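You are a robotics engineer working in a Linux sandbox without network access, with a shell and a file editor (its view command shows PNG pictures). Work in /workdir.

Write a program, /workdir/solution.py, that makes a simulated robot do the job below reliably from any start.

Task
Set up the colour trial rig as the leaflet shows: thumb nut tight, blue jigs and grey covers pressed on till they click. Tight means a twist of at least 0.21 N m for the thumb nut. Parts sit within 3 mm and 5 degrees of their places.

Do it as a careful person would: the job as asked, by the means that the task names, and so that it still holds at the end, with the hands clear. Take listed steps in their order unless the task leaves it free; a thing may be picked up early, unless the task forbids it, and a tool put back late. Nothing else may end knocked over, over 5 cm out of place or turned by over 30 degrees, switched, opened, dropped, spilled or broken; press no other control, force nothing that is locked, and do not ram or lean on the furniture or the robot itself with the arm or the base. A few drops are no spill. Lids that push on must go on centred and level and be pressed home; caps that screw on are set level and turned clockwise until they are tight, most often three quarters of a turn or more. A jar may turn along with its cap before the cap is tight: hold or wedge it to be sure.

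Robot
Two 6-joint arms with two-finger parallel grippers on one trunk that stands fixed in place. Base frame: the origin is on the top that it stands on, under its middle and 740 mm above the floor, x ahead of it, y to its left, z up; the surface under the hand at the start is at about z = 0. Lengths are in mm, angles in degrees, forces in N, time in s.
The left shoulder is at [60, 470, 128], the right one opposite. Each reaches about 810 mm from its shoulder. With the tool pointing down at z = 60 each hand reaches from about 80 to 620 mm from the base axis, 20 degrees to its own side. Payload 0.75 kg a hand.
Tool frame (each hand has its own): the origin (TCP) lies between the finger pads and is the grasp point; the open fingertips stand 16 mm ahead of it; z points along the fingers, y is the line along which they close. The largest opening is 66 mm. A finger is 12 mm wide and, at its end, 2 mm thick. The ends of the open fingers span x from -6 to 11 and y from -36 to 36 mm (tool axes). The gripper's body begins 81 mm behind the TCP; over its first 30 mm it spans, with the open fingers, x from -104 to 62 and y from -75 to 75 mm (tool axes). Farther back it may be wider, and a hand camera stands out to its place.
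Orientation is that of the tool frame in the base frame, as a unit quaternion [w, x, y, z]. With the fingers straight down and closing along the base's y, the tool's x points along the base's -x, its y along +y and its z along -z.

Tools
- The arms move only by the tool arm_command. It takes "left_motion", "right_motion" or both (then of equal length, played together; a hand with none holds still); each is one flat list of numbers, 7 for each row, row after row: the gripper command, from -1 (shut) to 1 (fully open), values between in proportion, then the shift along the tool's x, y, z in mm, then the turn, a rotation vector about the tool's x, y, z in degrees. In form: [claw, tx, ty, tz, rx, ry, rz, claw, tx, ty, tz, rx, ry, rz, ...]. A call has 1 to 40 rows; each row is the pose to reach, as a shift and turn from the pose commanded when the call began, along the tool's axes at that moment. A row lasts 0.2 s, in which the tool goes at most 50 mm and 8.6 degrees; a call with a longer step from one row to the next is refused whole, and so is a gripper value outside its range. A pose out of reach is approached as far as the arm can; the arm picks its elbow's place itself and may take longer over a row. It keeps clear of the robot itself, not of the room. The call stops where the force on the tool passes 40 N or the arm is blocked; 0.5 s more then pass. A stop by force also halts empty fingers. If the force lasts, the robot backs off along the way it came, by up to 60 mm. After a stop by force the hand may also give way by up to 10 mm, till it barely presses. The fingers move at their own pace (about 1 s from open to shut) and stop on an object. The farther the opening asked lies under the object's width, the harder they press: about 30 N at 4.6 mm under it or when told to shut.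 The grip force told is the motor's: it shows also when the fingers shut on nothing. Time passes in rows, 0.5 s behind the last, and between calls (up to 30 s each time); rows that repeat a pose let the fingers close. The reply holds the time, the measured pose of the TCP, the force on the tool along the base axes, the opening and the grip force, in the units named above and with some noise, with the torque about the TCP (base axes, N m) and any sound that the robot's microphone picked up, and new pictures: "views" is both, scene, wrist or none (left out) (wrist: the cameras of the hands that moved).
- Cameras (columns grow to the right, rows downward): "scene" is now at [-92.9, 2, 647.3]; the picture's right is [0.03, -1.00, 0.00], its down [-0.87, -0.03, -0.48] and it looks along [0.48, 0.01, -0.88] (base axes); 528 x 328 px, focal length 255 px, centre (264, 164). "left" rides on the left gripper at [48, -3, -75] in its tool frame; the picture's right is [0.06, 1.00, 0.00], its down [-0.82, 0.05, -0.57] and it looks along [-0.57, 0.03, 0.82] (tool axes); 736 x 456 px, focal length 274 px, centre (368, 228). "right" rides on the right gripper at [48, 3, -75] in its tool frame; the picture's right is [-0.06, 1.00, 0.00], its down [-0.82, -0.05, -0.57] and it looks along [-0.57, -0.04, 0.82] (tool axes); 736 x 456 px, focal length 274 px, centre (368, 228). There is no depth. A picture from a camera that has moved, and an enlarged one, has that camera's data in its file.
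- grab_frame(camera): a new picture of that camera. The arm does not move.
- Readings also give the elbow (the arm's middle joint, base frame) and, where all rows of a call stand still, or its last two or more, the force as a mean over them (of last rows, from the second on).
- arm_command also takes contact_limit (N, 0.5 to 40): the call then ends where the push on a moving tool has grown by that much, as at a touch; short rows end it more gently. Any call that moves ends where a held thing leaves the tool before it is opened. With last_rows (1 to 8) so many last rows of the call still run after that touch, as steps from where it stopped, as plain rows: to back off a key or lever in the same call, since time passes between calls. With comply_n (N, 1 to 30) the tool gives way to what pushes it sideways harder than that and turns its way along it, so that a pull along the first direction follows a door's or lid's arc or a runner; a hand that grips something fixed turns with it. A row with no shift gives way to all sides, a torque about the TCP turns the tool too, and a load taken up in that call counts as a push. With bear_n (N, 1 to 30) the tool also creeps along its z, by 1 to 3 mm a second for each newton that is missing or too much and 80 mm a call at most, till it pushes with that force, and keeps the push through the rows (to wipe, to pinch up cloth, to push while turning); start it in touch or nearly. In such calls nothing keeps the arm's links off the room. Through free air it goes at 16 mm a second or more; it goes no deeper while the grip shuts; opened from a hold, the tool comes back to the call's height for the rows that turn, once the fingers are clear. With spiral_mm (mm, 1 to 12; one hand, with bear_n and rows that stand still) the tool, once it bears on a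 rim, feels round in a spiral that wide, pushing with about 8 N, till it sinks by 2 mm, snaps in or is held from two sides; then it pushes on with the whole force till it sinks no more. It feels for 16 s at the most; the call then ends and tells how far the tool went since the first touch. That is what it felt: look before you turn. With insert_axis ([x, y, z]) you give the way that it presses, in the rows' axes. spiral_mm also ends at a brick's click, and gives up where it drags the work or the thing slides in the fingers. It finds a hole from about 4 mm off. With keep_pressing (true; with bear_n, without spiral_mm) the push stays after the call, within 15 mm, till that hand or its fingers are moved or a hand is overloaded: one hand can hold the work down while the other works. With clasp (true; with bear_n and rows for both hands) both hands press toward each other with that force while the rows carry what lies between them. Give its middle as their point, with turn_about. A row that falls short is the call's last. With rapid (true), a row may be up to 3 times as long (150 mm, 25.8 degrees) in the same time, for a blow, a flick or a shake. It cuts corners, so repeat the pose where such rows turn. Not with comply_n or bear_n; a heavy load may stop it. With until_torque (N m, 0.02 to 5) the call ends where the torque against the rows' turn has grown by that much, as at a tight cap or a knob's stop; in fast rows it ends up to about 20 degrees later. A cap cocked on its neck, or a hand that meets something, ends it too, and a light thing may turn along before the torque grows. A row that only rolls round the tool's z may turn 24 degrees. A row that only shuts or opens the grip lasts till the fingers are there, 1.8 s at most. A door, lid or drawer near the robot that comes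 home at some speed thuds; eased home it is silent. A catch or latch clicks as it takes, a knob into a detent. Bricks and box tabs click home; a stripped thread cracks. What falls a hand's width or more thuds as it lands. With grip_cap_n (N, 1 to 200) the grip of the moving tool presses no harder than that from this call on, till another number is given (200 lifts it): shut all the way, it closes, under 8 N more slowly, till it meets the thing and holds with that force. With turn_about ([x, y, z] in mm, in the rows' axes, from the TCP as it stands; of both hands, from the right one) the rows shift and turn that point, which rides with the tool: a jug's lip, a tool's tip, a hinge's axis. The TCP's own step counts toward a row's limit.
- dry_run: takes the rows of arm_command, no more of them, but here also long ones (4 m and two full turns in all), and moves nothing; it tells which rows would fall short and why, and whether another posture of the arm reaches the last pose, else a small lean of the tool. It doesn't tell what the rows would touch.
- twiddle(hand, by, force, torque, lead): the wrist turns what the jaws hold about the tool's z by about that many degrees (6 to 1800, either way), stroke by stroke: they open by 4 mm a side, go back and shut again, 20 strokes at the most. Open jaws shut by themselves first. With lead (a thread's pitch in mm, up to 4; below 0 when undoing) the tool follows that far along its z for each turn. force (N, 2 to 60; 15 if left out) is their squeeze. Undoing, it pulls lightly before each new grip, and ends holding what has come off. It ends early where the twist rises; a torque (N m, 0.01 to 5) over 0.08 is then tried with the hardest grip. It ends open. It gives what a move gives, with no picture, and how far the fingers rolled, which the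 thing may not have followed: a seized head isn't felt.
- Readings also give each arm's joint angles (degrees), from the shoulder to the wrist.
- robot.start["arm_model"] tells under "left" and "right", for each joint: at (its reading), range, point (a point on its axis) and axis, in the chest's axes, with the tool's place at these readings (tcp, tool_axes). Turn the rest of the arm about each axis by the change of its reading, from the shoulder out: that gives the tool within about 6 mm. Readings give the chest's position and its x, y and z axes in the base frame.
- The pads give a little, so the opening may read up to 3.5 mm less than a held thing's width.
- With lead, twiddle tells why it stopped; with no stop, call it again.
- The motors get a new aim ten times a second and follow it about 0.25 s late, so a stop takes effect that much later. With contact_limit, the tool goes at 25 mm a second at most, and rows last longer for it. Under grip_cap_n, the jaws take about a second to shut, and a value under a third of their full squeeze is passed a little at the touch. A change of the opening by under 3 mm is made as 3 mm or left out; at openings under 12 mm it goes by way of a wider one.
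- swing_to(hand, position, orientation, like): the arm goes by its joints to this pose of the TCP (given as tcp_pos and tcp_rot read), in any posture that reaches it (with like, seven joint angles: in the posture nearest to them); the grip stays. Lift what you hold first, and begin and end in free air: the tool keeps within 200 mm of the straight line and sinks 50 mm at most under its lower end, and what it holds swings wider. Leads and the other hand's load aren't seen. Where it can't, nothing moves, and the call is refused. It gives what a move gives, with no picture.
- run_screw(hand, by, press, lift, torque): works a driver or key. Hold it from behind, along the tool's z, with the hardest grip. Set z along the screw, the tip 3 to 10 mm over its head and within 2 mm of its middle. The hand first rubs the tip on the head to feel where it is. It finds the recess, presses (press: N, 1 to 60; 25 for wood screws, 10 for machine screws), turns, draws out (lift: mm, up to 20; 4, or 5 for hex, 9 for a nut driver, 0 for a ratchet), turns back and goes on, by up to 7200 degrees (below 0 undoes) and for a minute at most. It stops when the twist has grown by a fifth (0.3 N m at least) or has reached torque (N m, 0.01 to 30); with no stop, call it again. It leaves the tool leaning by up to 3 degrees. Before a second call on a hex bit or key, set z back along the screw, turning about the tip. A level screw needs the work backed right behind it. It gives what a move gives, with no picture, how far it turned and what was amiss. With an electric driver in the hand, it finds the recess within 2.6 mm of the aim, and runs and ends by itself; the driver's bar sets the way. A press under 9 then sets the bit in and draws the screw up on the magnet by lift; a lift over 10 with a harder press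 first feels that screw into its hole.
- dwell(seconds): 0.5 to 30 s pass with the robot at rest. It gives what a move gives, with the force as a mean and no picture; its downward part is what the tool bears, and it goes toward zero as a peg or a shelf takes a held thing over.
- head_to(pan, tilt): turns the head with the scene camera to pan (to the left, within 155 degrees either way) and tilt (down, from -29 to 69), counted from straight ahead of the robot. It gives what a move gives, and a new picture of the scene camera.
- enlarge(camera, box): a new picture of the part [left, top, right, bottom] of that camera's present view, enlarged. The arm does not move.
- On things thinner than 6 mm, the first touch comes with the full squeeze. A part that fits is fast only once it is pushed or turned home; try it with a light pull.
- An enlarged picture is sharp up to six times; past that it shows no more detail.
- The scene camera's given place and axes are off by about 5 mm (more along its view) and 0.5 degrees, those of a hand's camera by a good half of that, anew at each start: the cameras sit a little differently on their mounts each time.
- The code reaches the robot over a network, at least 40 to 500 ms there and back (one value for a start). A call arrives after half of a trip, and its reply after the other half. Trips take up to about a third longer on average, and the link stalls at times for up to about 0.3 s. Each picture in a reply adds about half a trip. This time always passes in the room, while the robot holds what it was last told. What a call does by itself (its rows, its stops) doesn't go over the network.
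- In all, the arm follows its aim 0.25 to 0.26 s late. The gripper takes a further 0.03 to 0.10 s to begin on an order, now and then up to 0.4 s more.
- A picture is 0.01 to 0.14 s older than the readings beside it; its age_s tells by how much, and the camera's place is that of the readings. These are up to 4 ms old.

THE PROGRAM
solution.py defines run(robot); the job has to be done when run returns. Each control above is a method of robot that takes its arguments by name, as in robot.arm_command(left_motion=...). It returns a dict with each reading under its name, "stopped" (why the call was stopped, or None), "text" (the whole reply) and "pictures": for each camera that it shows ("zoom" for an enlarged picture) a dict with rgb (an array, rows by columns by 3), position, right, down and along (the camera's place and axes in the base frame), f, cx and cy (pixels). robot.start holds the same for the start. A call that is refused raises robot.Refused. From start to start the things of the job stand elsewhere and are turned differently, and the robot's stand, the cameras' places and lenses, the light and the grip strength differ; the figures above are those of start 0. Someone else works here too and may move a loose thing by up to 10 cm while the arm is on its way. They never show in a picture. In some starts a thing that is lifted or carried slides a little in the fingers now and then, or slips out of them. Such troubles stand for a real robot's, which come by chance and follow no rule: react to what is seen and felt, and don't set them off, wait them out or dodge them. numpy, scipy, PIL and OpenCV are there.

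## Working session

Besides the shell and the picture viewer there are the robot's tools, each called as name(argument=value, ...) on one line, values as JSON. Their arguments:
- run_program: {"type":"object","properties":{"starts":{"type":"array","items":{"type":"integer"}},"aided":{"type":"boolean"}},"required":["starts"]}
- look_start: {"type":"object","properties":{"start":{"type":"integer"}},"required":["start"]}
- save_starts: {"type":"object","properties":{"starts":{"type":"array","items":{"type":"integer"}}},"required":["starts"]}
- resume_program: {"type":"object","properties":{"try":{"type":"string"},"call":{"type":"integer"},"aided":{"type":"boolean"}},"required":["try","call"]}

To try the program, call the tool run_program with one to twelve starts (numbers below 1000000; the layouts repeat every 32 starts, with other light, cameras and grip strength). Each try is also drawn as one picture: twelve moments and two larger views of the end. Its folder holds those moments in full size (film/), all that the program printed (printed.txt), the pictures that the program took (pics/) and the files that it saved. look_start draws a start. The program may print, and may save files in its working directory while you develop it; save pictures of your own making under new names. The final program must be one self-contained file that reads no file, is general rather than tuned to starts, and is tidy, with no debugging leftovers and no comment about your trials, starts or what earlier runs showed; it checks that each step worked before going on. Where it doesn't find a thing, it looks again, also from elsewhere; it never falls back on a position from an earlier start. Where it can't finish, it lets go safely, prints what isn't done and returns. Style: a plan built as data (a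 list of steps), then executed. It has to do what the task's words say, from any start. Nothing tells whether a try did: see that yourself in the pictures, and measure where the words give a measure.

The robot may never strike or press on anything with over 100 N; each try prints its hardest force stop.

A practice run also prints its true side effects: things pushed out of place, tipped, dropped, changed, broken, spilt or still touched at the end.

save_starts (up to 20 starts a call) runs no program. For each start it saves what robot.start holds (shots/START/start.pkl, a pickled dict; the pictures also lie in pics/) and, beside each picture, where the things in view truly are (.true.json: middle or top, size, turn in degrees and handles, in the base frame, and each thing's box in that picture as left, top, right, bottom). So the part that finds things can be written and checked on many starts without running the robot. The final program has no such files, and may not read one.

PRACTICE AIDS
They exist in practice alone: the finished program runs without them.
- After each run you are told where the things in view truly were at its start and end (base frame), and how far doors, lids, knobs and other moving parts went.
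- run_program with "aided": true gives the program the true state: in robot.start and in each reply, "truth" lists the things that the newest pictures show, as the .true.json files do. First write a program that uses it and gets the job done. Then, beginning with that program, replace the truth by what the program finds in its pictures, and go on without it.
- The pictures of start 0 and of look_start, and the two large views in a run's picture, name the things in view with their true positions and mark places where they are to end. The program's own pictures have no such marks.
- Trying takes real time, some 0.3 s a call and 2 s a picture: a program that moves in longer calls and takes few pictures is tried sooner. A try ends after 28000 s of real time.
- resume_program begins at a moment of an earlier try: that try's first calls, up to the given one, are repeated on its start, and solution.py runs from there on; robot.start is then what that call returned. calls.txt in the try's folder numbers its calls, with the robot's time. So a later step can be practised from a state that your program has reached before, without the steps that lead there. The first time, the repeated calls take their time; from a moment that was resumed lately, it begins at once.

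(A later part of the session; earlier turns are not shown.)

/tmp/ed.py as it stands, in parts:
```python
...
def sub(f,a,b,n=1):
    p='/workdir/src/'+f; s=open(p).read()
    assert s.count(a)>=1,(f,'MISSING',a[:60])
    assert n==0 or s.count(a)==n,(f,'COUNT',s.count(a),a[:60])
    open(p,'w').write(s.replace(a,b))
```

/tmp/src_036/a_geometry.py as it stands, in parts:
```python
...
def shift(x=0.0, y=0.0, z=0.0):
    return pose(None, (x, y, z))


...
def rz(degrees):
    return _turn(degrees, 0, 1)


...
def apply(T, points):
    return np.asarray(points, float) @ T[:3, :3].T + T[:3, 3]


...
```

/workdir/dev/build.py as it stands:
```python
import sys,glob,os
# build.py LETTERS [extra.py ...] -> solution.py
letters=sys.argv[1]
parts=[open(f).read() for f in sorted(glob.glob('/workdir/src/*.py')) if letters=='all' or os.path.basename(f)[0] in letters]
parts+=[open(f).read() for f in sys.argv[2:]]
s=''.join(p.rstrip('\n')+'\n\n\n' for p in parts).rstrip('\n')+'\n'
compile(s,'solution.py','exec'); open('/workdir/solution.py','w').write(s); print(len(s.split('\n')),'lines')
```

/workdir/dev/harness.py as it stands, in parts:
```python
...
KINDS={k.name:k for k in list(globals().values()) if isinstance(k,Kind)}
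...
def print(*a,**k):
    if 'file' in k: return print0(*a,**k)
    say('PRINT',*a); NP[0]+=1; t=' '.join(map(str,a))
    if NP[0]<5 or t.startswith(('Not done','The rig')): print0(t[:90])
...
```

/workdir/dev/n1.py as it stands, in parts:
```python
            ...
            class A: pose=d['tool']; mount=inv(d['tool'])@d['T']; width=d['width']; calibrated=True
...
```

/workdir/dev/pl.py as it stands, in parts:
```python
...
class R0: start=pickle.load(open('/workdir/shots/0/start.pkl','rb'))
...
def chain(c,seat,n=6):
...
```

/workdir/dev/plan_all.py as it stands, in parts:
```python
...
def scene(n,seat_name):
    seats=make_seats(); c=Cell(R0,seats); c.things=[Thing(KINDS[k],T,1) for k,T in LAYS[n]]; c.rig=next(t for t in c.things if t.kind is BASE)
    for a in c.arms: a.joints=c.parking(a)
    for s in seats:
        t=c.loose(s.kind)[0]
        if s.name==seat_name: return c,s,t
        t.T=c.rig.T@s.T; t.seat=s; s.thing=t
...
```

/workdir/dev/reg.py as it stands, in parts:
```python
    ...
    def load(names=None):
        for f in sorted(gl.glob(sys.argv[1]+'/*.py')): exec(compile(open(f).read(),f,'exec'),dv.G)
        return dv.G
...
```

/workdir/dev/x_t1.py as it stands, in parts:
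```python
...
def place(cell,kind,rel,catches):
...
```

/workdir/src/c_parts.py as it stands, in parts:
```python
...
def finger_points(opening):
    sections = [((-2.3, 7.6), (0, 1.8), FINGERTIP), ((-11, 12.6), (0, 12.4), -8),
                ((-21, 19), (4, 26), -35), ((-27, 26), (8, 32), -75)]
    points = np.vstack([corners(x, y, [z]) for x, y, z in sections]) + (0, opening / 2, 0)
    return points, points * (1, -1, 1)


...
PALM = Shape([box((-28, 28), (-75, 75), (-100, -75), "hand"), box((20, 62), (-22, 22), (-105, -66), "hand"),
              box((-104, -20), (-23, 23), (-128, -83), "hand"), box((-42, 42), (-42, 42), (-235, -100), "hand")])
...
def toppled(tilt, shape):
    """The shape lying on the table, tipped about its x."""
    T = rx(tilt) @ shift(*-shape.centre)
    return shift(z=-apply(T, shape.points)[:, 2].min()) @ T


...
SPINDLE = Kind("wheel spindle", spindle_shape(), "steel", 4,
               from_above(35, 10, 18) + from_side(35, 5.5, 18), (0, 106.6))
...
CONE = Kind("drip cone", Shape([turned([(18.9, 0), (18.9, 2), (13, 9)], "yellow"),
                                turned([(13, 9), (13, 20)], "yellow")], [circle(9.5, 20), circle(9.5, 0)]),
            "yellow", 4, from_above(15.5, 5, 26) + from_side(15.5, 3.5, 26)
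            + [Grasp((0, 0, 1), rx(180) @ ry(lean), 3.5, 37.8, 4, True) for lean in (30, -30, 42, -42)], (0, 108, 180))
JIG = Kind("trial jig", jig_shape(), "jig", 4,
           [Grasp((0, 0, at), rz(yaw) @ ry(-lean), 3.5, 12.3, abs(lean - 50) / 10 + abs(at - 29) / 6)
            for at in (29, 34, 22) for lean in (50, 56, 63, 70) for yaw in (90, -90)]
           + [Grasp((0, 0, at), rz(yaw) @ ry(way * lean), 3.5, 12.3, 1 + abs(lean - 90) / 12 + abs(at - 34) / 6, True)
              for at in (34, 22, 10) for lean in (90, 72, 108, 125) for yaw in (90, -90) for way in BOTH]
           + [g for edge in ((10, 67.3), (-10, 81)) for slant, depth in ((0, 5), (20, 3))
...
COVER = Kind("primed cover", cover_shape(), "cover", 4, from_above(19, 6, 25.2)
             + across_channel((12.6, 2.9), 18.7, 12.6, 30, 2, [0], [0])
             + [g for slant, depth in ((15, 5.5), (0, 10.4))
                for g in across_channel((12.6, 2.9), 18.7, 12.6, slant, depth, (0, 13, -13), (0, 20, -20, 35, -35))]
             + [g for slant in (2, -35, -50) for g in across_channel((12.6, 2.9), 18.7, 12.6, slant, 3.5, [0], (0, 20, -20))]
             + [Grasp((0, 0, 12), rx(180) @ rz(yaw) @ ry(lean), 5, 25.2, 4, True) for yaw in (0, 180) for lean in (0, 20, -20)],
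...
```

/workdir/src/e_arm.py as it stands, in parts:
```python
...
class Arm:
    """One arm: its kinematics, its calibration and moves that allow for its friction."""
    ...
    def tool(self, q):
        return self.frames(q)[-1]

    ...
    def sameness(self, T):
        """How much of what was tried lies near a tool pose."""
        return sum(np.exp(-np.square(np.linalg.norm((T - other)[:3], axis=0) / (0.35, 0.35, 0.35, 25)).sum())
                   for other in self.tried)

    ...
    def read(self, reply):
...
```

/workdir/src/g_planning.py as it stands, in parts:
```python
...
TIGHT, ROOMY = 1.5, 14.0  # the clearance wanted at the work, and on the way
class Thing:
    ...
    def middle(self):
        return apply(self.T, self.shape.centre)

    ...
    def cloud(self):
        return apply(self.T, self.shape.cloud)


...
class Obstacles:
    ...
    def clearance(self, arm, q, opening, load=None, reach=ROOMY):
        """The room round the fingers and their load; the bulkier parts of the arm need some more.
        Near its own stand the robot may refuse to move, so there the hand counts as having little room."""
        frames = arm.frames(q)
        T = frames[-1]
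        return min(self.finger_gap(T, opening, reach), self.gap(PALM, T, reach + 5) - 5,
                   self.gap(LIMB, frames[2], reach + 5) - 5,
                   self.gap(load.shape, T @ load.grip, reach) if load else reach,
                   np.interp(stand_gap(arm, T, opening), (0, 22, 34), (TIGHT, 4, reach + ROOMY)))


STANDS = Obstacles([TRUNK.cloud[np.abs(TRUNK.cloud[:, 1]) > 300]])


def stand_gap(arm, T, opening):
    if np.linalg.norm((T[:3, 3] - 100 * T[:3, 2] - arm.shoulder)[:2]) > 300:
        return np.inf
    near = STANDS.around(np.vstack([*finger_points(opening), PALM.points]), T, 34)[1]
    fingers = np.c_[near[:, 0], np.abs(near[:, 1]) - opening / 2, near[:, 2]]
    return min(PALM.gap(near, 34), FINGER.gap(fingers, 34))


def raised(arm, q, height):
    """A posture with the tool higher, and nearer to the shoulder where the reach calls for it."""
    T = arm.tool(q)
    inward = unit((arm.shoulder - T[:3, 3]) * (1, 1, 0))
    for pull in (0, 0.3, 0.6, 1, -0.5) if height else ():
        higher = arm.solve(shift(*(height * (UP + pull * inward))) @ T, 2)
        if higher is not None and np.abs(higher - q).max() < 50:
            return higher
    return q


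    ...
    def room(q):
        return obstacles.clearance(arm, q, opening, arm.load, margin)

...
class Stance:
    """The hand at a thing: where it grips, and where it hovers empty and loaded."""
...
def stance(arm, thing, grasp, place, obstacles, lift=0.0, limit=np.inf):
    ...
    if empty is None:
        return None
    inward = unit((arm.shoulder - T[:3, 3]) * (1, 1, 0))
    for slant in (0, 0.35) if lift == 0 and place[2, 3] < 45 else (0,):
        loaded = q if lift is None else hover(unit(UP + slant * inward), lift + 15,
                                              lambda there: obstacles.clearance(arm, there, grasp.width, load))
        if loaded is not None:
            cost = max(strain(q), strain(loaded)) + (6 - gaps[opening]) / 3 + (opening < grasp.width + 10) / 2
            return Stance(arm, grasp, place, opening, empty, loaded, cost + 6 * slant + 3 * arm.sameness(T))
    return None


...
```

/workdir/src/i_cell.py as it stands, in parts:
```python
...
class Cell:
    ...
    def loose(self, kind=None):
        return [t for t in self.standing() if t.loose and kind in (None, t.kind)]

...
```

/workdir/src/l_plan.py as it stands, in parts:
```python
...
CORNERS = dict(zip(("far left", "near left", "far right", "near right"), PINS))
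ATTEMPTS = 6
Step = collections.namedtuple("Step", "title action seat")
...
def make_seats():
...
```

```bash
cd /workdir; cat > /tmp/e1.py <<'E'
import sys; sys.path.insert(0,'/tmp')
from ed import sub
sub('g_planning.py',"""        \"\"\"The room round the fingers and their load; the bulkier parts of the arm need some more.
        Near its own stand the robot may refuse to move, so there the hand counts as having little room.\"\"\"""","""        \"\"\"The room round the fingers and their load; the bulkier parts of the arm need some more.\"\"\"""")
sub('g_planning.py',"np.interp(stand_gap(arm, T, opening), (0, 22, 34), (TIGHT, 4, reach + ROOMY)))","np.interp(stand_gap(arm, T, opening), (-5, 0, 10, 20), (0, TIGHT, 4, reach + ROOMY)))")
s=open('/workdir/src/g_planning.py').read()
a=s.index('STANDS = Obstacles'); b=s.index('def raised')
sub('g_planning.py',s[a:b],'''def stand_gap(arm, T, opening):
    """How far the hand is from the zone round its stand which the robot refuses to enter."""
    if np.linalg.norm((T[:3, 3] - 100 * T[:3, 2] - arm.shoulder)[:2]) > 300:
        return np.inf
    x, y, z = (apply(T, np.vstack([*finger_points(opening), PALM.cloud[::7]])) - arm.shoulder * (1, 1, 0)).T
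    return min(np.maximum(np.hypot(x, y) - radius, z - top).min() for radius, top in ((110, 85), (55, 170)))


''')
sub('g_planning.py',"""            return Stance(arm, grasp, place, opening, empty, loaded, cost + 6 * slant + 3 * arm.sameness(T))""","""            cost += 6 * slant + 3 * arm.sameness(T) + max(10 - stand_gap(arm, T, opening), 0)
            return Stance(arm, grasp, place, opening, empty, loaded, cost)""")
E
python3 /tmp/e1.py; python3 dev/build.py all dev/harness.py
cat > /tmp/q9.py <<'E'
import sys,re; sys.path.insert(0,'/workdir/dev')
from pl import *
X=pickle.load(open('/tmp/X.pkl','rb')); A={n:Arm(R0,n) for n in('left','right')}; print(len(PALM.cloud))
s=np.array([stand_gap(A[x[0]],A[x[0]].tool(x[1]),40) for x in X]); b=np.array([x[2] for x in X])
for lo,hi in zip([-99,-10,-5,0,3,6,10,15,20],[-10,-5,0,3,6,10,15,20,1e9]): k=(s>=lo)&(s<hi); print(lo,hi,k.sum(),b[k].sum())
a=A['right']
for g,T in ((11,0),(10,0),(18,0),(75,0),(72,0),(76,0)):
    pass
M=pickle.load(open('/workdir/runs/036_start45/mot.pkl','rb'))
for m in M:
    if m['call'] in (508,913,934,954,974,995,1016,1017,1018): print(m['call'],'%.0f'%stand_gap(a,a.tool(m['j']),40))
LAYS=pickle.load(open(sorted(glob.glob('/workdir/dev/layouts*.pkl'),key=os.path.getsize)[-1],'rb'))
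L=sorted((round(min(np.hypot(*(apply(T,KINDS[k].shape.centre)[:2]-(60,y))) for y in(470,-470))),n,k) for n in LAYS for k,T in LAYS[n]); print(len(LAYS),L[:14])
E
python3 /tmp/q9.py
```

```text
2544 lines
13062
-99 -10 50 49
-10 -5 34 29
-5 0 63 50
0 3 32 16
3 6 35 8
6 10 61 4
10 15 62 1
15 20 77 0
20 1000000000.0 747 6
508 -5
913 2
934 4
954 -1
974 -2
995 -1
1016 17
1017 2
1018 -0
17 [(143, 1, 'wheel spindle'), (144, 13, 'primed cover'), (145, 21, 'wheel spindle'), (147, 10, 'wheel spindle'), (150, 2, 'wheel spindle'), (159, 17, 'drip cone'), (160, 9, 'primed cover'), (162, 17, 'drip cone'), (164, 7, 'wheel spindle'), (164, 14, 'primed cover'), (165, 4, 'primed cover'), (170, 11, 'wheel spindle'), (173, 1, 'drip cone'), (177, 6, 'primed cover')]
```

```bash
cd /workdir; sed -i 's/^ATTEMPTS = 6/ATTEMPTS = 8/' src/l_plan.py; python3 dev/build.py all dev/harness.py; cat > /tmp/q10.py <<'E'
import sys; sys.path.insert(0,'/workdir/dev'); sys.argv=sys.argv[:1]
from plan_all import *
def test(n,kind,place=None):
    names=[s.name for s in make_seats() if s.kind is kind]; c,s,t=scene(n,names[0])
    d=lambda t:min(np.hypot(*(t.middle[:2]-(60,y))) for y in(470,-470))
    t=min(c.loose(kind),key=d); c.things=[x for x in c.things if x is t or not(x.loose and x.kind is kind)]
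    if place is not None: t.T=place
    g=[]
    global next_move
    import pl
    f=pl.next_move
    def h(*a):
        m=f(*a)
        if m: g.append(round(min(stand_gap(m.pick.arm,m.pick.tool,m.pick.opening),99)))
        return m
    pl.next_move=h; r=chain(c,s); pl.next_move=f
    print(n,kind.name,t.middle.round() if place is None else place[:2,3].round(),r,'gaps',g,flush=True)
for n,k in((1,SPINDLE),(13,COVER),(21,SPINDLE),(10,SPINDLE),(17,CONE),(9,COVER),(14,COVER)): test(n,k)
for yaw in range(0,360,60):
    test(13,COVER,shift(60+140*np.cos(1.1),-470+140*np.sin(1.1))@rz(yaw)@toppled(90,COVER.shape))
for yaw in range(0,360,90):
    test(13,JIG,shift(60+172*np.cos(1.1),-470+172*np.sin(1.1))@rz(yaw)@toppled(87.4,JIG.shape))
E
time python3 /tmp/q10.py
```

```text
2544 lines
1 wheel spindle [193. 418.  41.] 0:g0 c0->FINAL  1s gaps [15]
13 primed cover [ 150. -189.   16.] 90:g48 c16->90 | 90:g9 c7->22 | 0:g4 c3->FINAL  40s gaps [11, 99, 98]
21 wheel spindle [146. 354.  40.] 0:g3 c3->FINAL  0s gaps [26]
10 wheel spindle [120. 336.  41.] 0:g3 c3->FINAL  0s gaps [28]
17 drip cone [ 188. -376.   10.] 0:g3 c4->FINAL  1s gaps [23]
9 primed cover [ 150. -230.   16.] 90:g9 c8->22 | 0:g7 c6->FINAL  1s gaps [28, 84]
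14 primed cover [ 150. -247.   16.] 90:g9 c7->22 | 0:g0 c1->FINAL  1s gaps [33, 53]
13 primed cover [ 124. -330.] 90:g53 c22->90 | 90:g8 c8->22 | 0:g4 c3->FINAL  47s gaps [7, 70, 99]
13 primed cover [ 110. -337.] 90:g71 c13->90 | 90:g8 c8->22 | 0:g4 c3->FINAL  46s gaps [18, 99, 99]
13 primed cover [ 110. -353.] 90:g8 c10->22 | 0:g4 c3->FINAL  1s gaps [8, 99]
13 primed cover [ 124. -361.] 90:g9 c9->22 | 0:g4 c3->FINAL  1s gaps [9, 64]
13 primed cover [ 137. -353.] 90:g74 c13->90 | 90:g9 c7->22 | 0:g4 c3->FINAL  35s gaps [18, 99, 99]
13 primed cover [ 137. -337.] 90:g68 c18->90 | 90:g9 c7->22 | 0:g4 c3->FINAL  30s gaps [12, 99, 99]
13 trial jig [ 138. -267.] primed cover90:g66 c10->90 | 87:g24 c10->87 | 87:g1 c4->FINAL  5s gaps [12, 16, 99]
13 trial jig [  88. -317.] primed cover90:g18 c10->90 | 87:g1 c4->FINAL  1s gaps [9, 12]
13 trial jig [ 138. -367.] primed cover90:g18 c10->90 | 87:g1 c3->FINAL  1s gaps [10, 31]
13 trial jig [ 188. -317.] 87:g24 c9->87 | 87:g1 c4->FINAL  6s gaps [11, 73]
real	3m36.942s
user	3m36.751s
sys	0m0.086s
```

```bash
cd /workdir; cp -r src /tmp/src_037; python3 dev/build.py all dev/harness.py
```

```text
2544 lines
```

run_program(starts=[65,66,72,74,75,76,77,80,67,68,69,70], aided=true)

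```text
start 65: the program ran to its end; ended at 2209 s after 1026 calls; force stops 0; side effects: none; picture: runs/037_start65/film.png
truly, at the start (base frame, mm): drive wheel middle [174.0, 94.0, 12.0], turned 66.0 degrees; spray shield middle [371.0, 256.0, 10.0], turned -13.0 degrees; wheel spindle middle [189.0, 417.0, 41.0], turned 73.0 degrees; drip cone middle [493.0, 71.0, 10.0], turned 10.0 degrees; wheel spindle middle [169.0, 296.0, 41.0], turned -95.0 degrees; drip cone middle [311.0, -317.0, 10.0], turned -45.0 degrees; wheel spindle middle [463.0, 424.0, 41.0], turned -96.0 degrees; drip cone middle [223.0, -73.0, 10.0], turned -78.0 degrees; wheel spindle middle [642.0, 338.0, 41.0], turned -106.0 degrees; drip cone middle [144.0, -311.0, 10.0], turned 108.0 degrees; thumb nut middle [500.0, -63.0, 8.0], turned -51.0 degrees; trial jig middle [506.0, -385.0, 8.0], turned -86.0 degrees; primed cover middle [256.0, -426.0, 12.0], turned -41.0 degrees; trial jig middle [282.0, -154.0, 8.0], turned -161.0 degrees; primed cover middle [346.0, -444.0, 12.0], turned -136.0 degrees; trial jig middle [569.0, -308.0, 8.0], turned -64.0 degrees
truly, at the end (base frame, mm): spray shield middle [338.0, 21.0, 65.0], turned 0.0 degrees; drip cone middle [380.0, 63.0, 68.0], turned 10.0 degrees; wheel spindle middle [380.0, 62.0, 71.0], turned -79.0 degrees; drip cone middle [381.0, -22.0, 68.0], turned -14.0 degrees; wheel spindle middle [295.0, -22.0, 71.0], turned 155.0 degrees; drip cone middle [295.0, 62.0, 68.0], turned -125.0 degrees; wheel spindle middle [381.0, -23.0, 71.0], turned -135.0 degrees; drip cone middle [296.0, -22.0, 68.0], turned 152.0 degrees; thumb nut middle [338.0, 20.0, 82.0], turned -34.0 degrees; trial jig middle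 [295.0, -22.0, 130.0], turned -90.0 degrees; primed cover middle [295.0, -22.0, 168.0], turned -90.0 degrees; trial jig middle [295.0, 62.0, 130.0], turned -90.0 degrees; primed cover middle [380.0, 62.0, 168.0], turned 91.0 degrees; trial jig middle [381.0, -23.0, 130.0], turned -89.0 degrees; primed cover middle [295.0, 62.0, 168.0], turned -90.0 degrees; trial jig middle [380.0, 62.0, 130.0], turned -90.0 degrees
Could not put on the far right cover: the primed cover was missed.
The rig is set up.

start 66: the program ran to its end; ended at 1728 s after 862 calls; force stops 0; side effects: none; picture: runs/037_start66/film.png
truly, at the start (base frame, mm): drive wheel middle [236.0, 179.0, 12.0], turned 91.0 degrees; spray shield middle [392.0, 212.0, 10.0], turned -102.0 degrees; wheel spindle middle [596.0, 423.0, 41.0], turned -98.0 degrees; drip cone middle [498.0, 32.0, 10.0], turned -161.0 degrees; wheel spindle middle [190.0, 272.0, 41.0], turned 20.0 degrees; drip cone middle [442.0, -79.0, 10.0], turned -18.0 degrees; wheel spindle middle [446.0, 357.0, 41.0], turned 107.0 degrees; drip cone middle [196.0, -194.0, 10.0], turned 69.0 degrees; wheel spindle middle [166.0, 370.0, 41.0], turned 91.0 degrees; drip cone middle [573.0, -261.0, 10.0], turned -67.0 degrees; thumb nut middle [183.0, 89.0, 8.0], turned 69.0 degrees; trial jig middle [541.0, -348.0, 8.0], turned -3.0 degrees; primed cover middle [110.0, -228.0, 12.0], turned -16.0 degrees; trial jig middle [419.0, -144.0, 14.0], turned -79.0 degrees; primed cover middle [299.0, -338.0, 12.0], turned 63.0 degrees; trial jig middle [414.0, -304.0, 14.0], turned 115.0 degrees
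truly, at the end (base frame, mm): spray shield middle [338.0, 20.0, 65.0], turned -180.0 degrees; wheel spindle middle [380.0, -22.0, 71.0], turned -155.0 degrees; drip cone middle [380.0, 62.0, 68.0], turned -153.0 degrees; drip cone middle [296.0, -22.0, 68.0], turned 42.0 degrees; wheel spindle middle [380.0, 62.0, 71.0], turned 66.0 degrees; drip cone middle [380.0, -23.0, 68.0], turned 69.0 degrees; drip cone middle [296.0, 63.0, 68.0], turned -24.0 degrees; thumb nut middle [338.0, 20.0, 82.0], turned 87.0 degrees; trial jig middle [295.0, 63.0, 130.0], turned -91.0 degrees; primed cover middle [295.0, -23.0, 168.0], turned 89.0 degrees; trial jig middle [380.0, -22.0, 130.0], turned -90.0 degrees; primed cover middle [380.0, -22.0, 168.0], turned 90.0 degrees; trial jig middle [380.0, 62.0, 130.0], turned -91.0 degrees; primed cover middle [380.0, 62.0, 168.0], turned -91.0 degrees; trial jig middle [295.0, -23.0, 130.0], turned -91.0 degrees; primed cover middle [295.0, 63.0, 168.0], turned -91.0 degrees
Could not put on the drive wheel: the drive wheel was missed.
The rig is set up.

start 72: the program ran to its end; ended at 1877 s after 806 calls; force stops 0; side effects: none; picture: runs/037_start72/film.png
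truly, at the start (base frame, mm): drive wheel middle [208.0, 62.0, 12.0], turned 63.0 degrees; spray shield middle [434.0, 157.0, 10.0], turned -90.0 degrees; wheel spindle middle [486.0, -7.0, 41.0], turned 45.0 degrees; drip cone middle [502.0, -98.0, 10.0], turned 80.0 degrees; wheel spindle middle [92.0, 62.0, 41.0], turned 44.0 degrees; drip cone middle [191.0, -78.0, 10.0], turned -48.0 degrees; wheel spindle middle [110.0, 243.0, 41.0], turned -176.0 degrees; drip cone middle [379.0, -507.0, 10.0], turned 95.0 degrees; wheel spindle middle [213.0, 285.0, 41.0], turned -144.0 degrees; drip cone middle [312.0, 113.0, 10.0], turned 170.0 degrees; thumb nut middle [440.0, -130.0, 8.0], turned -87.0 degrees; trial jig middle [386.0, -205.0, 10.0], turned -94.0 degrees; primed cover middle [272.0, -351.0, 12.0], turned -76.0 degrees; trial jig middle [411.0, -291.0, 12.0], turned 5.0 degrees; primed cover middle [379.0, -399.0, 12.0], turned -101.0 degrees; trial jig middle [534.0, -357.0, 14.0], turned -97.0 degrees
truly, at the end (base frame, mm): spray shield middle [338.0, -80.0, 65.0], turned -90.0 degrees; wheel spindle middle [381.0, -123.0, 71.0], turned 44.0 degrees; drip cone middle [296.0, -37.0, 68.0], turned 93.0 degrees; wheel spindle middle [380.0, -38.0, 71.0], turned 14.0 degrees; wheel spindle middle [296.0, -38.0, 71.0], turned -170.0 degrees; wheel spindle middle [296.0, -123.0, 71.0], turned 171.0 degrees; drip cone middle [296.0, -122.0, 68.0], turned 169.0 degrees; thumb nut middle [338.0, -80.0, 82.0], turned -23.0 degrees; trial jig middle [381.0, -123.0, 130.0], turned -91.0 degrees; primed cover middle [296.0, -38.0, 168.0], turned -91.0 degrees; trial jig middle [296.0, -38.0, 130.0], turned -91.0 degrees; primed cover middle [380.0, -38.0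, 168.0], turned 89.0 degrees; trial jig middle [380.0, -38.0, 130.0], turned -91.0 degrees; primed cover middle [381.0, -123.0, 168.0], turned 89.0 degrees; trial jig middle [296.0, -123.0, 130.0], turned -89.0 degrees; primed cover middle [296.0, -123.0, 168.0], turned 91.0 degrees
The rig is set up.

start 74: the program ran to its end; ended at 2172 s after 961 calls; force stops 2, the hardest at 40 N; side effects: none; picture: runs/037_start74/film.png
truly, at the start (base frame, mm): drive wheel middle [109.0, -62.0, 12.0], turned -112.0 degrees; spray shield middle [445.0, 146.0, 10.0], turned -93.0 degrees; wheel spindle middle [120.0, 333.0, 41.0], turned -115.0 degrees; drip cone middle [502.0, -114.0, 10.0], turned -71.0 degrees; wheel spindle middle [287.0, 92.0, 41.0], turned -179.0 degrees; drip cone middle [157.0, -165.0, 10.0], turned -154.0 degrees; wheel spindle middle [349.0, 312.0, 41.0], turned 6.0 degrees; drip cone middle [362.0, -335.0, 10.0], turned 89.0 degrees; wheel spindle middle [583.0, 235.0, 41.0], turned -164.0 degrees; drip cone middle [254.0, -233.0, 10.0], turned 52.0 degrees; thumb nut middle [482.0, -14.0, 8.0], turned 23.0 degrees; trial jig middle [243.0, -479.0, 8.0], turned 32.0 degrees; primed cover middle [212.0, -60.0, 12.0], turned 128.0 degrees; trial jig middle [522.0, -538.0, 8.0], turned 118.0 degrees; primed cover middle [208.0, -561.0, 12.0], turned 75.0 degrees; trial jig middle [575.0, -402.0, 8.0], turned -112.0 degrees
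truly, at the end (base frame, mm): drive wheel middle [338.0, -80.0, 42.0], turned -142.0 degrees; spray shield middle [338.0, -79.0, 65.0], turned -90.0 degrees; wheel spindle middle [296.0, -122.0, 71.0], turned 82.0 degrees; drip cone middle [381.0, -38.0, 68.0], turned -55.0 degrees; drip cone middle [296.0, -37.0, 68.0], turned -169.0 degrees; wheel spindle middle [380.0, -123.0, 71.0], turned -73.0 degrees; drip cone middle [295.0, -122.0, 68.0], turned 120.0 degrees; drip cone middle [381.0, -122.0, 68.0], turned 52.0 degrees; thumb nut middle [338.0, -80.0, 82.0], turned 14.0 degrees; trial jig middle [380.0, -123.0, 130.0], turned -90.0 degrees; primed cover middle [296.0, -122.0, 168.0], turned 89.0 degrees; trial jig middle [296.0, -37.0, 130.0], turned -91.0 degrees; primed cover middle [296.0, -37.0, 168.0], turned -90.0 degrees; trial jig middle [296.0, -122.0, 130.0], turned -91.0 degrees; primed cover middle [380.0, -38.0, 168.0], turned -88.0 degrees; trial jig middle [380.0, -38.0, 130.0], turned -89.0 degrees
Could not press home the far left cover: the far left cover has not clicked.
Could not straighten the far left cover: the right hand does not get to its place.
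Could not put on the far right cover: the right hand does not get to its place.
The rig is set up.

start 75: the program ran to its end; ended at 2244 s after 998 calls; force stops 0; side effects: none; picture: runs/037_start75/film.png
truly, at the start (base frame, mm): drive wheel middle [93.0, 127.0, 12.0], turned 59.0 degrees; spray shield middle [421.0, 245.0, 10.0], turned -84.0 degrees; wheel spindle middle [178.0, 337.0, 41.0], turned 70.0 degrees; drip cone middle [475.0, -27.0, 10.0], turned 153.0 degrees; wheel spindle middle [224.0, 425.0, 41.0], turned -104.0 degrees; drip cone middle [503.0, -96.0, 10.0], turned -25.0 degrees; wheel spindle middle [359.0, 380.0, 41.0], turned -9.0 degrees; drip cone middle [174.0, -51.0, 10.0], turned 33.0 degrees; wheel spindle middle [616.0, 327.0, 41.0], turned 164.0 degrees; drip cone middle [343.0, -147.0, 10.0], turned 17.0 degrees; thumb nut middle [173.0, 230.0, 8.0], turned -131.0 degrees; trial jig middle [243.0, 76.0, 19.0], turned 179.0 degrees; primed cover middle [481.0, 55.0, 12.0], turned 16.0 degrees; trial jig middle [566.0, -259.0, 8.0], turned 59.0 degrees; primed cover middle [279.0, -267.0, 12.0], turned 170.0 degrees; trial jig middle [359.0, -202.0, 8.0], turned 70.0 degrees
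truly, at the end (base frame, mm): spray shield middle [339.0, 20.0, 65.0], turned -89.0 degrees; wheel spindle middle [380.0, 63.0, 71.0], turned 70.0 degrees; drip cone middle [296.0, -23.0, 68.0], turned 168.0 degrees; drip cone middle [295.0, 62.0, 68.0], turned -7.0 degrees; drip cone middle [380.0, 62.0, 68.0], turned 64.0 degrees; wheel spindle middle [380.0, -23.0, 71.0], turned 120.0 degrees; drip cone middle [380.0, -23.0, 68.0], turned 34.0 degrees; thumb nut middle [338.0, 20.0, 82.0], turned -129.0 degrees; trial jig middle [380.0, 63.0, 130.0], turned -89.0 degrees; primed cover middle [296.0, 63.0, 168.0], turned -91.0 degrees; trial jig middle [296.0, -22.0, 130.0], turned -90.0 degrees; primed cover middle [380.0, 63.0, 168.0], turned -89.0 degrees; trial jig middle [380.0, -23.0, 130.0], turned -91.0 degrees; primed cover middle [296.0, -22.0, 168.0], turned 90.0 degrees; trial jig middle [296.0, 63.0, 130.0], turned -91.0 degrees; primed cover middle [380.0, -23.0, 168.0], turned 90.0 degrees
Could not make room round the base: the left arm stopped: stopped in row 16 (left hand): t
The rig is set up.

start 76: the program ran to its end; ended at 1917 s after 857 calls; force stops 0; side effects: none; picture: runs/037_start76/film.png
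truly, at the start (base frame, mm): drive wheel middle [267.0, 58.0, 12.0], turned 6.0 degrees; spray shield middle [443.0, 151.0, 10.0], turned -91.0 degrees; wheel spindle middle [155.0, 34.0, 41.0], turned -99.0 degrees; drip cone middle [467.0, -119.0, 10.0], turned -40.0 degrees; wheel spindle middle [129.0, 319.0, 41.0], turned 82.0 degrees; drip cone middle [488.0, -189.0, 10.0], turned 155.0 degrees; wheel spindle middle [139.0, 113.0, 41.0], turned 76.0 degrees; drip cone middle [628.0, -363.0, 10.0], turned 20.0 degrees; wheel spindle middle [275.0, 247.0, 41.0], turned 77.0 degrees; drip cone middle [75.0, -325.0, 10.0], turned 41.0 degrees; thumb nut middle [492.0, -38.0, 8.0], turned 141.0 degrees; trial jig middle [162.0, -283.0, 8.0], turned 159.0 degrees; primed cover middle [298.0, -541.0, 12.0], turned 10.0 degrees; trial jig middle [528.0, -496.0, 8.0], turned -159.0 degrees; primed cover middle [368.0, -242.0, 12.0], turned -167.0 degrees; trial jig middle [265.0, -283.0, 8.0], turned 14.0 degrees
truly, at the end (base frame, mm): spray shield middle [338.0, -80.0, 65.0], turned -91.0 degrees; wheel spindle middle [381.0, -38.0, 71.0], turned -114.0 degrees; drip cone middle [296.0, -37.0, 68.0], turned -12.0 degrees; wheel spindle middle [295.0, -123.0, 71.0], turned -86.0 degrees; drip cone middle [380.0, -38.0, 68.0], turned -176.0 degrees; wheel spindle middle [295.0, -37.0, 71.0], turned 85.0 degrees; drip cone middle [295.0, -122.0, 68.0], turned -177.0 degrees; wheel spindle middle [380.0, -123.0, 71.0], turned 107.0 degrees; thumb nut middle [338.0, -80.0, 82.0], turned 145.0 degrees; trial jig middle [381.0, -38.0, 130.0], turned -90.0 degrees; primed cover middle [380.0, -123.0, 168.0], turned 91.0 degrees; trial jig middle [380.0, -123.0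, 130.0], turned -89.0 degrees; primed cover middle [295.0, -123.0, 168.0], turned 90.0 degrees; trial jig middle [295.0, -37.0, 130.0], turned -90.0 degrees; primed cover middle [381.0, -38.0, 168.0], turned 90.0 degrees; trial jig middle [295.0, -123.0, 130.0], turned -90.0 degrees
The rig is set up.

start 77: the program ran to its end; ended at 1683 s after 774 calls; force stops 0; side effects: none; picture: runs/037_start77/film.png
truly, at the start (base frame, mm): drive wheel middle [171.0, 37.0, 12.0], turned 88.0 degrees; spray shield middle [420.0, 137.0, 10.0], turned 83.0 degrees; wheel spindle middle [285.0, 200.0, 41.0], turned 89.0 degrees; drip cone middle [487.0, -117.0, 10.0], turned 54.0 degrees; wheel spindle middle [303.0, 280.0, 41.0], turned -26.0 degrees; drip cone middle [502.0, -199.0, 10.0], turned -148.0 degrees; wheel spindle middle [104.0, 217.0, 41.0], turned 157.0 degrees; drip cone middle [183.0, -208.0, 10.0], turned 132.0 degrees; wheel spindle middle [490.0, -10.0, 41.0], turned -118.0 degrees; drip cone middle [376.0, -567.0, 10.0], turned -132.0 degrees; thumb nut middle [442.0, 335.0, 8.0], turned -16.0 degrees; trial jig middle [247.0, -204.0, 8.0], turned 35.0 degrees; primed cover middle [182.0, -65.0, 12.0], turned -87.0 degrees; trial jig middle [243.0, -518.0, 8.0], turned -140.0 degrees; primed cover middle [367.0, -364.0, 12.0], turned -105.0 degrees; trial jig middle [570.0, -391.0, 8.0], turned 113.0 degrees
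truly, at the end (base frame, mm): spray shield middle [339.0, -80.0, 64.0], turned 90.0 degrees; wheel spindle middle [380.0, -38.0, 71.0], turned 47.0 degrees; drip cone middle [296.0, -123.0, 68.0], turned 69.0 degrees; wheel spindle middle [296.0, -38.0, 71.0], turned -40.0 degrees; drip cone middle [380.0, -123.0, 68.0], turned -146.0 degrees; wheel spindle middle [296.0, -123.0, 71.0], turned -139.0 degrees; drip cone middle [296.0, -38.0, 68.0], turned 133.0 degrees; wheel spindle middle [380.0, -123.0, 71.0], turned -115.0 degrees; drip cone middle [381.0, -38.0, 68.0], turned -70.0 degrees; thumb nut middle [338.0, -80.0, 81.0], turned -103.0 degrees; trial jig middle [380.0, -38.0, 130.0], turned -90.0 degrees; primed cover middle [380.0, -38.0, 168.0], turned 90.0 degrees; trial jig middle [296.0, -123.0, 130.0], turned -90.0 degrees; primed cover middle [380.0, -123.0, 168.0], turned -90.0 degrees; trial jig middle [380.0, -123.0, 130.0], turned -90.0 degrees; primed cover middle [296.0, -38.0, 168.0], turned 89.0 degrees
The rig is set up.

start 80: the program ran to its end; ended at 1831 s after 810 calls; force stops 0; side effects: none; picture: runs/037_start80/film.png
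truly, at the start (base frame, mm): drive wheel middle [170.0, 236.0, 12.0], turned 54.0 degrees; spray shield middle [387.0, 205.0, 10.0], turned -97.0 degrees; wheel spindle middle [115.0, 103.0, 41.0], turned 53.0 degrees; drip cone middle [454.0, -37.0, 10.0], turned -109.0 degrees; wheel spindle middle [203.0, 371.0, 41.0], turned -113.0 degrees; drip cone middle [435.0, -141.0, 10.0], turned -46.0 degrees; wheel spindle middle [391.0, 347.0, 41.0], turned 134.0 degrees; drip cone middle [360.0, -140.0, 10.0], turned -28.0 degrees; wheel spindle middle [534.0, 302.0, 41.0], turned -29.0 degrees; drip cone middle [181.0, -340.0, 10.0], turned -127.0 degrees; thumb nut middle [212.0, 102.0, 8.0], turned -30.0 degrees; trial jig middle [358.0, -306.0, 12.0], turned -9.0 degrees; primed cover middle [56.0, -285.0, 12.0], turned -130.0 degrees; trial jig middle [277.0, -445.0, 8.0], turned 147.0 degrees; primed cover middle [151.0, -149.0, 12.0], turned -128.0 degrees; trial jig middle [306.0, -200.0, 8.0], turned -85.0 degrees
truly, at the end (base frame, mm): spray shield middle [289.0, -30.0, 65.0], turned -90.0 degrees; wheel spindle middle [331.0, -72.0, 71.0], turned 22.0 degrees; drip cone middle [330.0, 13.0, 68.0], turned -93.0 degrees; wheel spindle middle [330.0, 13.0, 71.0], turned -136.0 degrees; drip cone middle [245.0, 12.0, 68.0], turned -19.0 degrees; drip cone middle [331.0, -72.0, 68.0], turned -45.0 degrees; wheel spindle middle [246.0, -73.0, 71.0], turned -88.0 degrees; drip cone middle [245.0, -73.0, 68.0], turned -67.0 degrees; thumb nut middle [288.0, -30.0, 82.0], turned -27.0 degrees; trial jig middle [246.0, -73.0, 130.0], turned -89.0 degrees; primed cover middle [245.0, 13.0, 168.0], turned -90.0 degrees; trial jig middle [331.0, -72.0,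 130.0], turned -90.0 degrees; primed cover middle [330.0, 13.0, 168.0], turned -91.0 degrees; trial jig middle [330.0, 13.0, 130.0], turned -90.0 degrees; primed cover middle [246.0, -73.0, 168.0], turned 91.0 degrees; trial jig middle [245.0, 13.0, 130.0], turned -89.0 degrees
Could not put on the drive wheel: the left arm stopped: stopped in row 7 (left hand): the 
The rig is set up.

start 67: the program ran to its end; ended at 1868 s after 890 calls; force stops 0; side effects: none; picture: runs/037_start67/film.png
truly, at the start (base frame, mm): drive wheel middle [149.0, 48.0, 12.0], turned -6.0 degrees; spray shield middle [433.0, 231.0, 10.0], turned -84.0 degrees; wheel spindle middle [254.0, 278.0, 41.0], turned 25.0 degrees; drip cone middle [238.0, 177.0, 10.0], turned 5.0 degrees; wheel spindle middle [336.0, 374.0, 41.0], turned 82.0 degrees; drip cone middle [465.0, -66.0, 10.0], turned -171.0 degrees; wheel spindle middle [546.0, 421.0, 41.0], turned -58.0 degrees; drip cone middle [473.0, 18.0, 10.0], turned 76.0 degrees; wheel spindle middle [462.0, 425.0, 41.0], turned 68.0 degrees; drip cone middle [152.0, -56.0, 10.0], turned -60.0 degrees; thumb nut middle [60.0, 85.0, 8.0], turned -102.0 degrees; trial jig middle [507.0, -310.0, 14.0], turned 69.0 degrees; primed cover middle [306.0, -137.0, 12.0], turned -98.0 degrees; trial jig middle [475.0, -147.0, 18.0], turned -82.0 degrees; primed cover middle [247.0, -477.0, 12.0], turned 71.0 degrees; trial jig middle [444.0, -363.0, 13.0], turned -37.0 degrees
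truly, at the end (base frame, mm): spray shield middle [339.0, 20.0, 65.0], turned -90.0 degrees; wheel spindle middle [381.0, -23.0, 71.0], turned 10.0 degrees; drip cone middle [381.0, 63.0, 68.0], turned 22.0 degrees; drip cone middle [380.0, -23.0, 68.0], turned -127.0 degrees; wheel spindle middle [380.0, 62.0, 71.0], turned -102.0 degrees; drip cone middle [296.0, -23.0, 68.0], turned 47.0 degrees; drip cone middle [295.0, 62.0, 68.0], turned -47.0 degrees; thumb nut middle [338.0, 20.0, 82.0], turned -67.0 degrees; trial jig middle [295.0, 63.0, 130.0], turned -91.0 degrees; primed cover middle [381.0, -23.0, 168.0], turned -90.0 degrees; trial jig middle [295.0, -23.0, 130.0], turned -89.0 degrees; primed cover middle [295.0, -23.0, 168.0], turned 91.0 degrees; trial jig middle [380.0, 62.0, 130.0], turned -89.0 degrees; primed cover middle [380.0, 62.0, 168.0], turned 91.0 degrees; trial jig middle [381.0, -23.0, 130.0], turned -91.0 degrees; primed cover middle [295.0, 63.0, 168.0], turned -91.0 degrees
The rig is set up.

start 68: the program ran to its end; ended at 1680 s after 850 calls; force stops 0; side effects: none; picture: runs/037_start68/film.png
truly, at the start (base frame, mm): drive wheel middle [263.0, 190.0, 12.0], turned -154.0 degrees; spray shield middle [438.0, 245.0, 10.0], turned -90.0 degrees; wheel spindle middle [287.0, 295.0, 41.0], turned -175.0 degrees; drip cone middle [502.0, 93.0, 10.0], turned 85.0 degrees; wheel spindle middle [366.0, 419.0, 41.0], turned 2.0 degrees; drip cone middle [490.0, -3.0, 10.0], turned 96.0 degrees; wheel spindle middle [614.0, 273.0, 41.0], turned 31.0 degrees; drip cone middle [154.0, 5.0, 10.0], turned -19.0 degrees; wheel spindle middle [126.0, 180.0, 41.0], turned 52.0 degrees; drip cone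 middle [169.0, -232.0, 10.0], turned -48.0 degrees; thumb nut middle [354.0, -114.0, 8.0], turned -77.0 degrees; trial jig middle [322.0, -438.0, 8.0], turned 92.0 degrees; primed cover middle [232.0, -453.0, 12.0], turned 14.0 degrees; trial jig middle [518.0, -166.0, 13.0], turned -27.0 degrees; primed cover middle [317.0, -313.0, 12.0], turned 78.0 degrees; trial jig middle [210.0, -126.0, 8.0], turned -45.0 degrees
truly, at the end (base frame, mm): spray shield middle [338.0, 20.0, 65.0], turned -90.0 degrees; drip cone middle [380.0, 63.0, 68.0], turned 80.0 degrees; drip cone middle [296.0, -23.0, 68.0], turned 95.0 degrees; wheel spindle middle [380.0, -23.0, 71.0], turned -12.0 degrees; drip cone middle [295.0, 62.0, 68.0], turned -4.0 degrees; wheel spindle middle [380.0, 62.0, 71.0], turned 84.0 degrees; drip cone middle [380.0, -23.0, 68.0], turned -48.0 degrees; thumb nut middle [338.0, 20.0, 82.0], turned -50.0 degrees; trial jig middle [380.0, 62.0, 130.0], turned -89.0 degrees; primed cover middle [296.0, -23.0, 168.0], turned 90.0 degrees; trial jig middle [296.0, 62.0, 130.0], turned -90.0 degrees; primed cover middle [380.0, 62.0, 168.0], turned 91.0 degrees; trial jig middle [296.0, -23.0, 130.0], turned -90.0 degrees; primed cover middle [296.0, 62.0, 168.0], turned -90.0 degrees; trial jig middle [380.0, -23.0, 130.0], turned -90.0 degrees; primed cover middle [380.0, -23.0, 168.0], turned -89.0 degrees
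The rig is set up.

start 69: the program ran to its end; ended at 1617 s after 813 calls; force stops 0; side effects: none; picture: runs/037_start69/film.png
truly, at the start (base frame, mm): drive wheel middle [344.0, 115.0, 12.0], turned -124.0 degrees; spray shield middle [480.0, 294.0, 10.0], turned 2.0 degrees; wheel spindle middle [174.0, -18.0, 41.0], turned -16.0 degrees; drip cone middle [471.0, -31.0, 10.0], turned 37.0 degrees; wheel spindle middle [166.0, 172.0, 41.0], turned 115.0 degrees; drip cone middle [405.0, -212.0, 10.0], turned 11.0 degrees; wheel spindle middle [325.0, 284.0, 41.0], turned -132.0 degrees; drip cone middle [103.0, -62.0, 10.0], turned 48.0 degrees; wheel spindle middle [478.0, 56.0, 41.0], turned -10.0 degrees; drip cone middle [216.0, -105.0, 10.0], turned 88.0 degrees; thumb nut middle [349.0, 199.0, 8.0], turned 150.0 degrees; trial jig middle [580.0, -343.0, 8.0], turned -89.0 degrees; primed cover middle [83.0, -207.0, 12.0], turned 152.0 degrees; trial jig middle [413.0, -157.0, 8.0], turned 90.0 degrees; primed cover middle [479.0, -457.0, 12.0], turned 120.0 degrees; trial jig middle [302.0, -258.0, 8.0], turned 77.0 degrees
truly, at the end (base frame, mm): spray shield middle [339.0, -30.0, 65.0], turned 0.0 degrees; wheel spindle middle [381.0, 13.0, 71.0], turned -1.0 degrees; drip cone middle [296.0, -73.0, 68.0], turned 84.0 degrees; wheel spindle middle [296.0, 12.0, 71.0], turned 134.0 degrees; drip cone middle [381.0, -73.0, 68.0], turned 27.0 degrees; wheel spindle middle [296.0, -72.0, 71.0], turned 169.0 degrees; drip cone middle [380.0, 13.0, 68.0], turned 80.0 degrees; wheel spindle middle [380.0, -72.0, 71.0], turned -25.0 degrees; drip cone middle [296.0, 13.0, 68.0], turned 102.0 degrees; thumb nut middle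 [338.0, -30.0, 82.0], turned 138.0 degrees; trial jig middle [296.0, -72.0, 130.0], turned -90.0 degrees; primed cover middle [296.0, 12.0, 168.0], turned 91.0 degrees; trial jig middle [381.0, 13.0, 130.0], turned -91.0 degrees; primed cover middle [380.0, -72.0, 168.0], turned -89.0 degrees; trial jig middle [296.0, 12.0, 130.0], turned -89.0 degrees; primed cover middle [381.0, 13.0, 168.0], turned -90.0 degrees
The rig is set up.

start 70: the program ran to its end; ended at 1559 s after 829 calls; force stops 0; side effects: none; picture: runs/037_start70/film.png
truly, at the start (base frame, mm): drive wheel middle [282.0, 64.0, 12.0], turned 21.0 degrees; spray shield middle [432.0, 134.0, 10.0], turned -91.0 degrees; wheel spindle middle [404.0, 300.0, 41.0], turned -33.0 degrees; drip cone middle [456.0, -196.0, 10.0], turned 156.0 degrees; wheel spindle middle [160.0, 124.0, 41.0], turned 162.0 degrees; drip cone middle [187.0, -55.0, 10.0], turned 155.0 degrees; wheel spindle middle [193.0, 283.0, 41.0], turned -157.0 degrees; drip cone middle [311.0, -238.0, 10.0], turned 78.0 degrees; wheel spindle middle [519.0, 336.0, 41.0], turned -172.0 degrees; drip cone middle [264.0, -343.0, 10.0], turned -34.0 degrees; thumb nut middle [465.0, -81.0, 8.0], turned 127.0 degrees; trial jig middle [188.0, -314.0, 8.0], turned -73.0 degrees; primed cover middle [371.0, -429.0, 12.0], turned -161.0 degrees; trial jig middle [430.0, -309.0, 13.0], turned 168.0 degrees; primed cover middle [231.0, -443.0, 12.0], turned 115.0 degrees; trial jig middle [210.0, -188.0, 8.0], turned -84.0 degrees
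truly, at the end (base frame, mm): spray shield middle [338.0, -80.0, 65.0], turned -90.0 degrees; wheel spindle middle [295.0, -38.0, 71.0], turned -68.0 degrees; drip cone middle [295.0, -122.0, 68.0], turned 169.0 degrees; wheel spindle middle [381.0, -38.0, 71.0], turned 131.0 degrees; wheel spindle middle [295.0, -123.0, 71.0], turned 163.0 degrees; drip cone middle [296.0, -38.0, 68.0], turned 94.0 degrees; wheel spindle middle [380.0, -122.0, 71.0], turned 69.0 degrees; drip cone middle [381.0, -122.0, 68.0], turned -19.0 degrees; thumb nut middle [338.0, -80.0, 82.0], turned 172.0 degrees; trial jig middle [295.0, -123.0, 130.0], turned -90.0 degrees; primed cover middle [295.0, -123.0, 168.0], turned 90.0 degrees; trial jig middle [295.0, -38.0, 130.0], turned -91.0 degrees; primed cover middle [295.0, -38.0, 168.0], turned -92.0 degrees; trial jig middle [380.0, -122.0, 130.0], turned -90.0 degrees; primed cover middle [381.0, -38.0, 168.0], turned -91.0 degrees; trial jig middle [381.0, -38.0, 130.0], turned -90.0 degrees
Could not put on the drive wheel: the right arm stopped: stopped in row 6 (right hand): th
The rig is set up.
```

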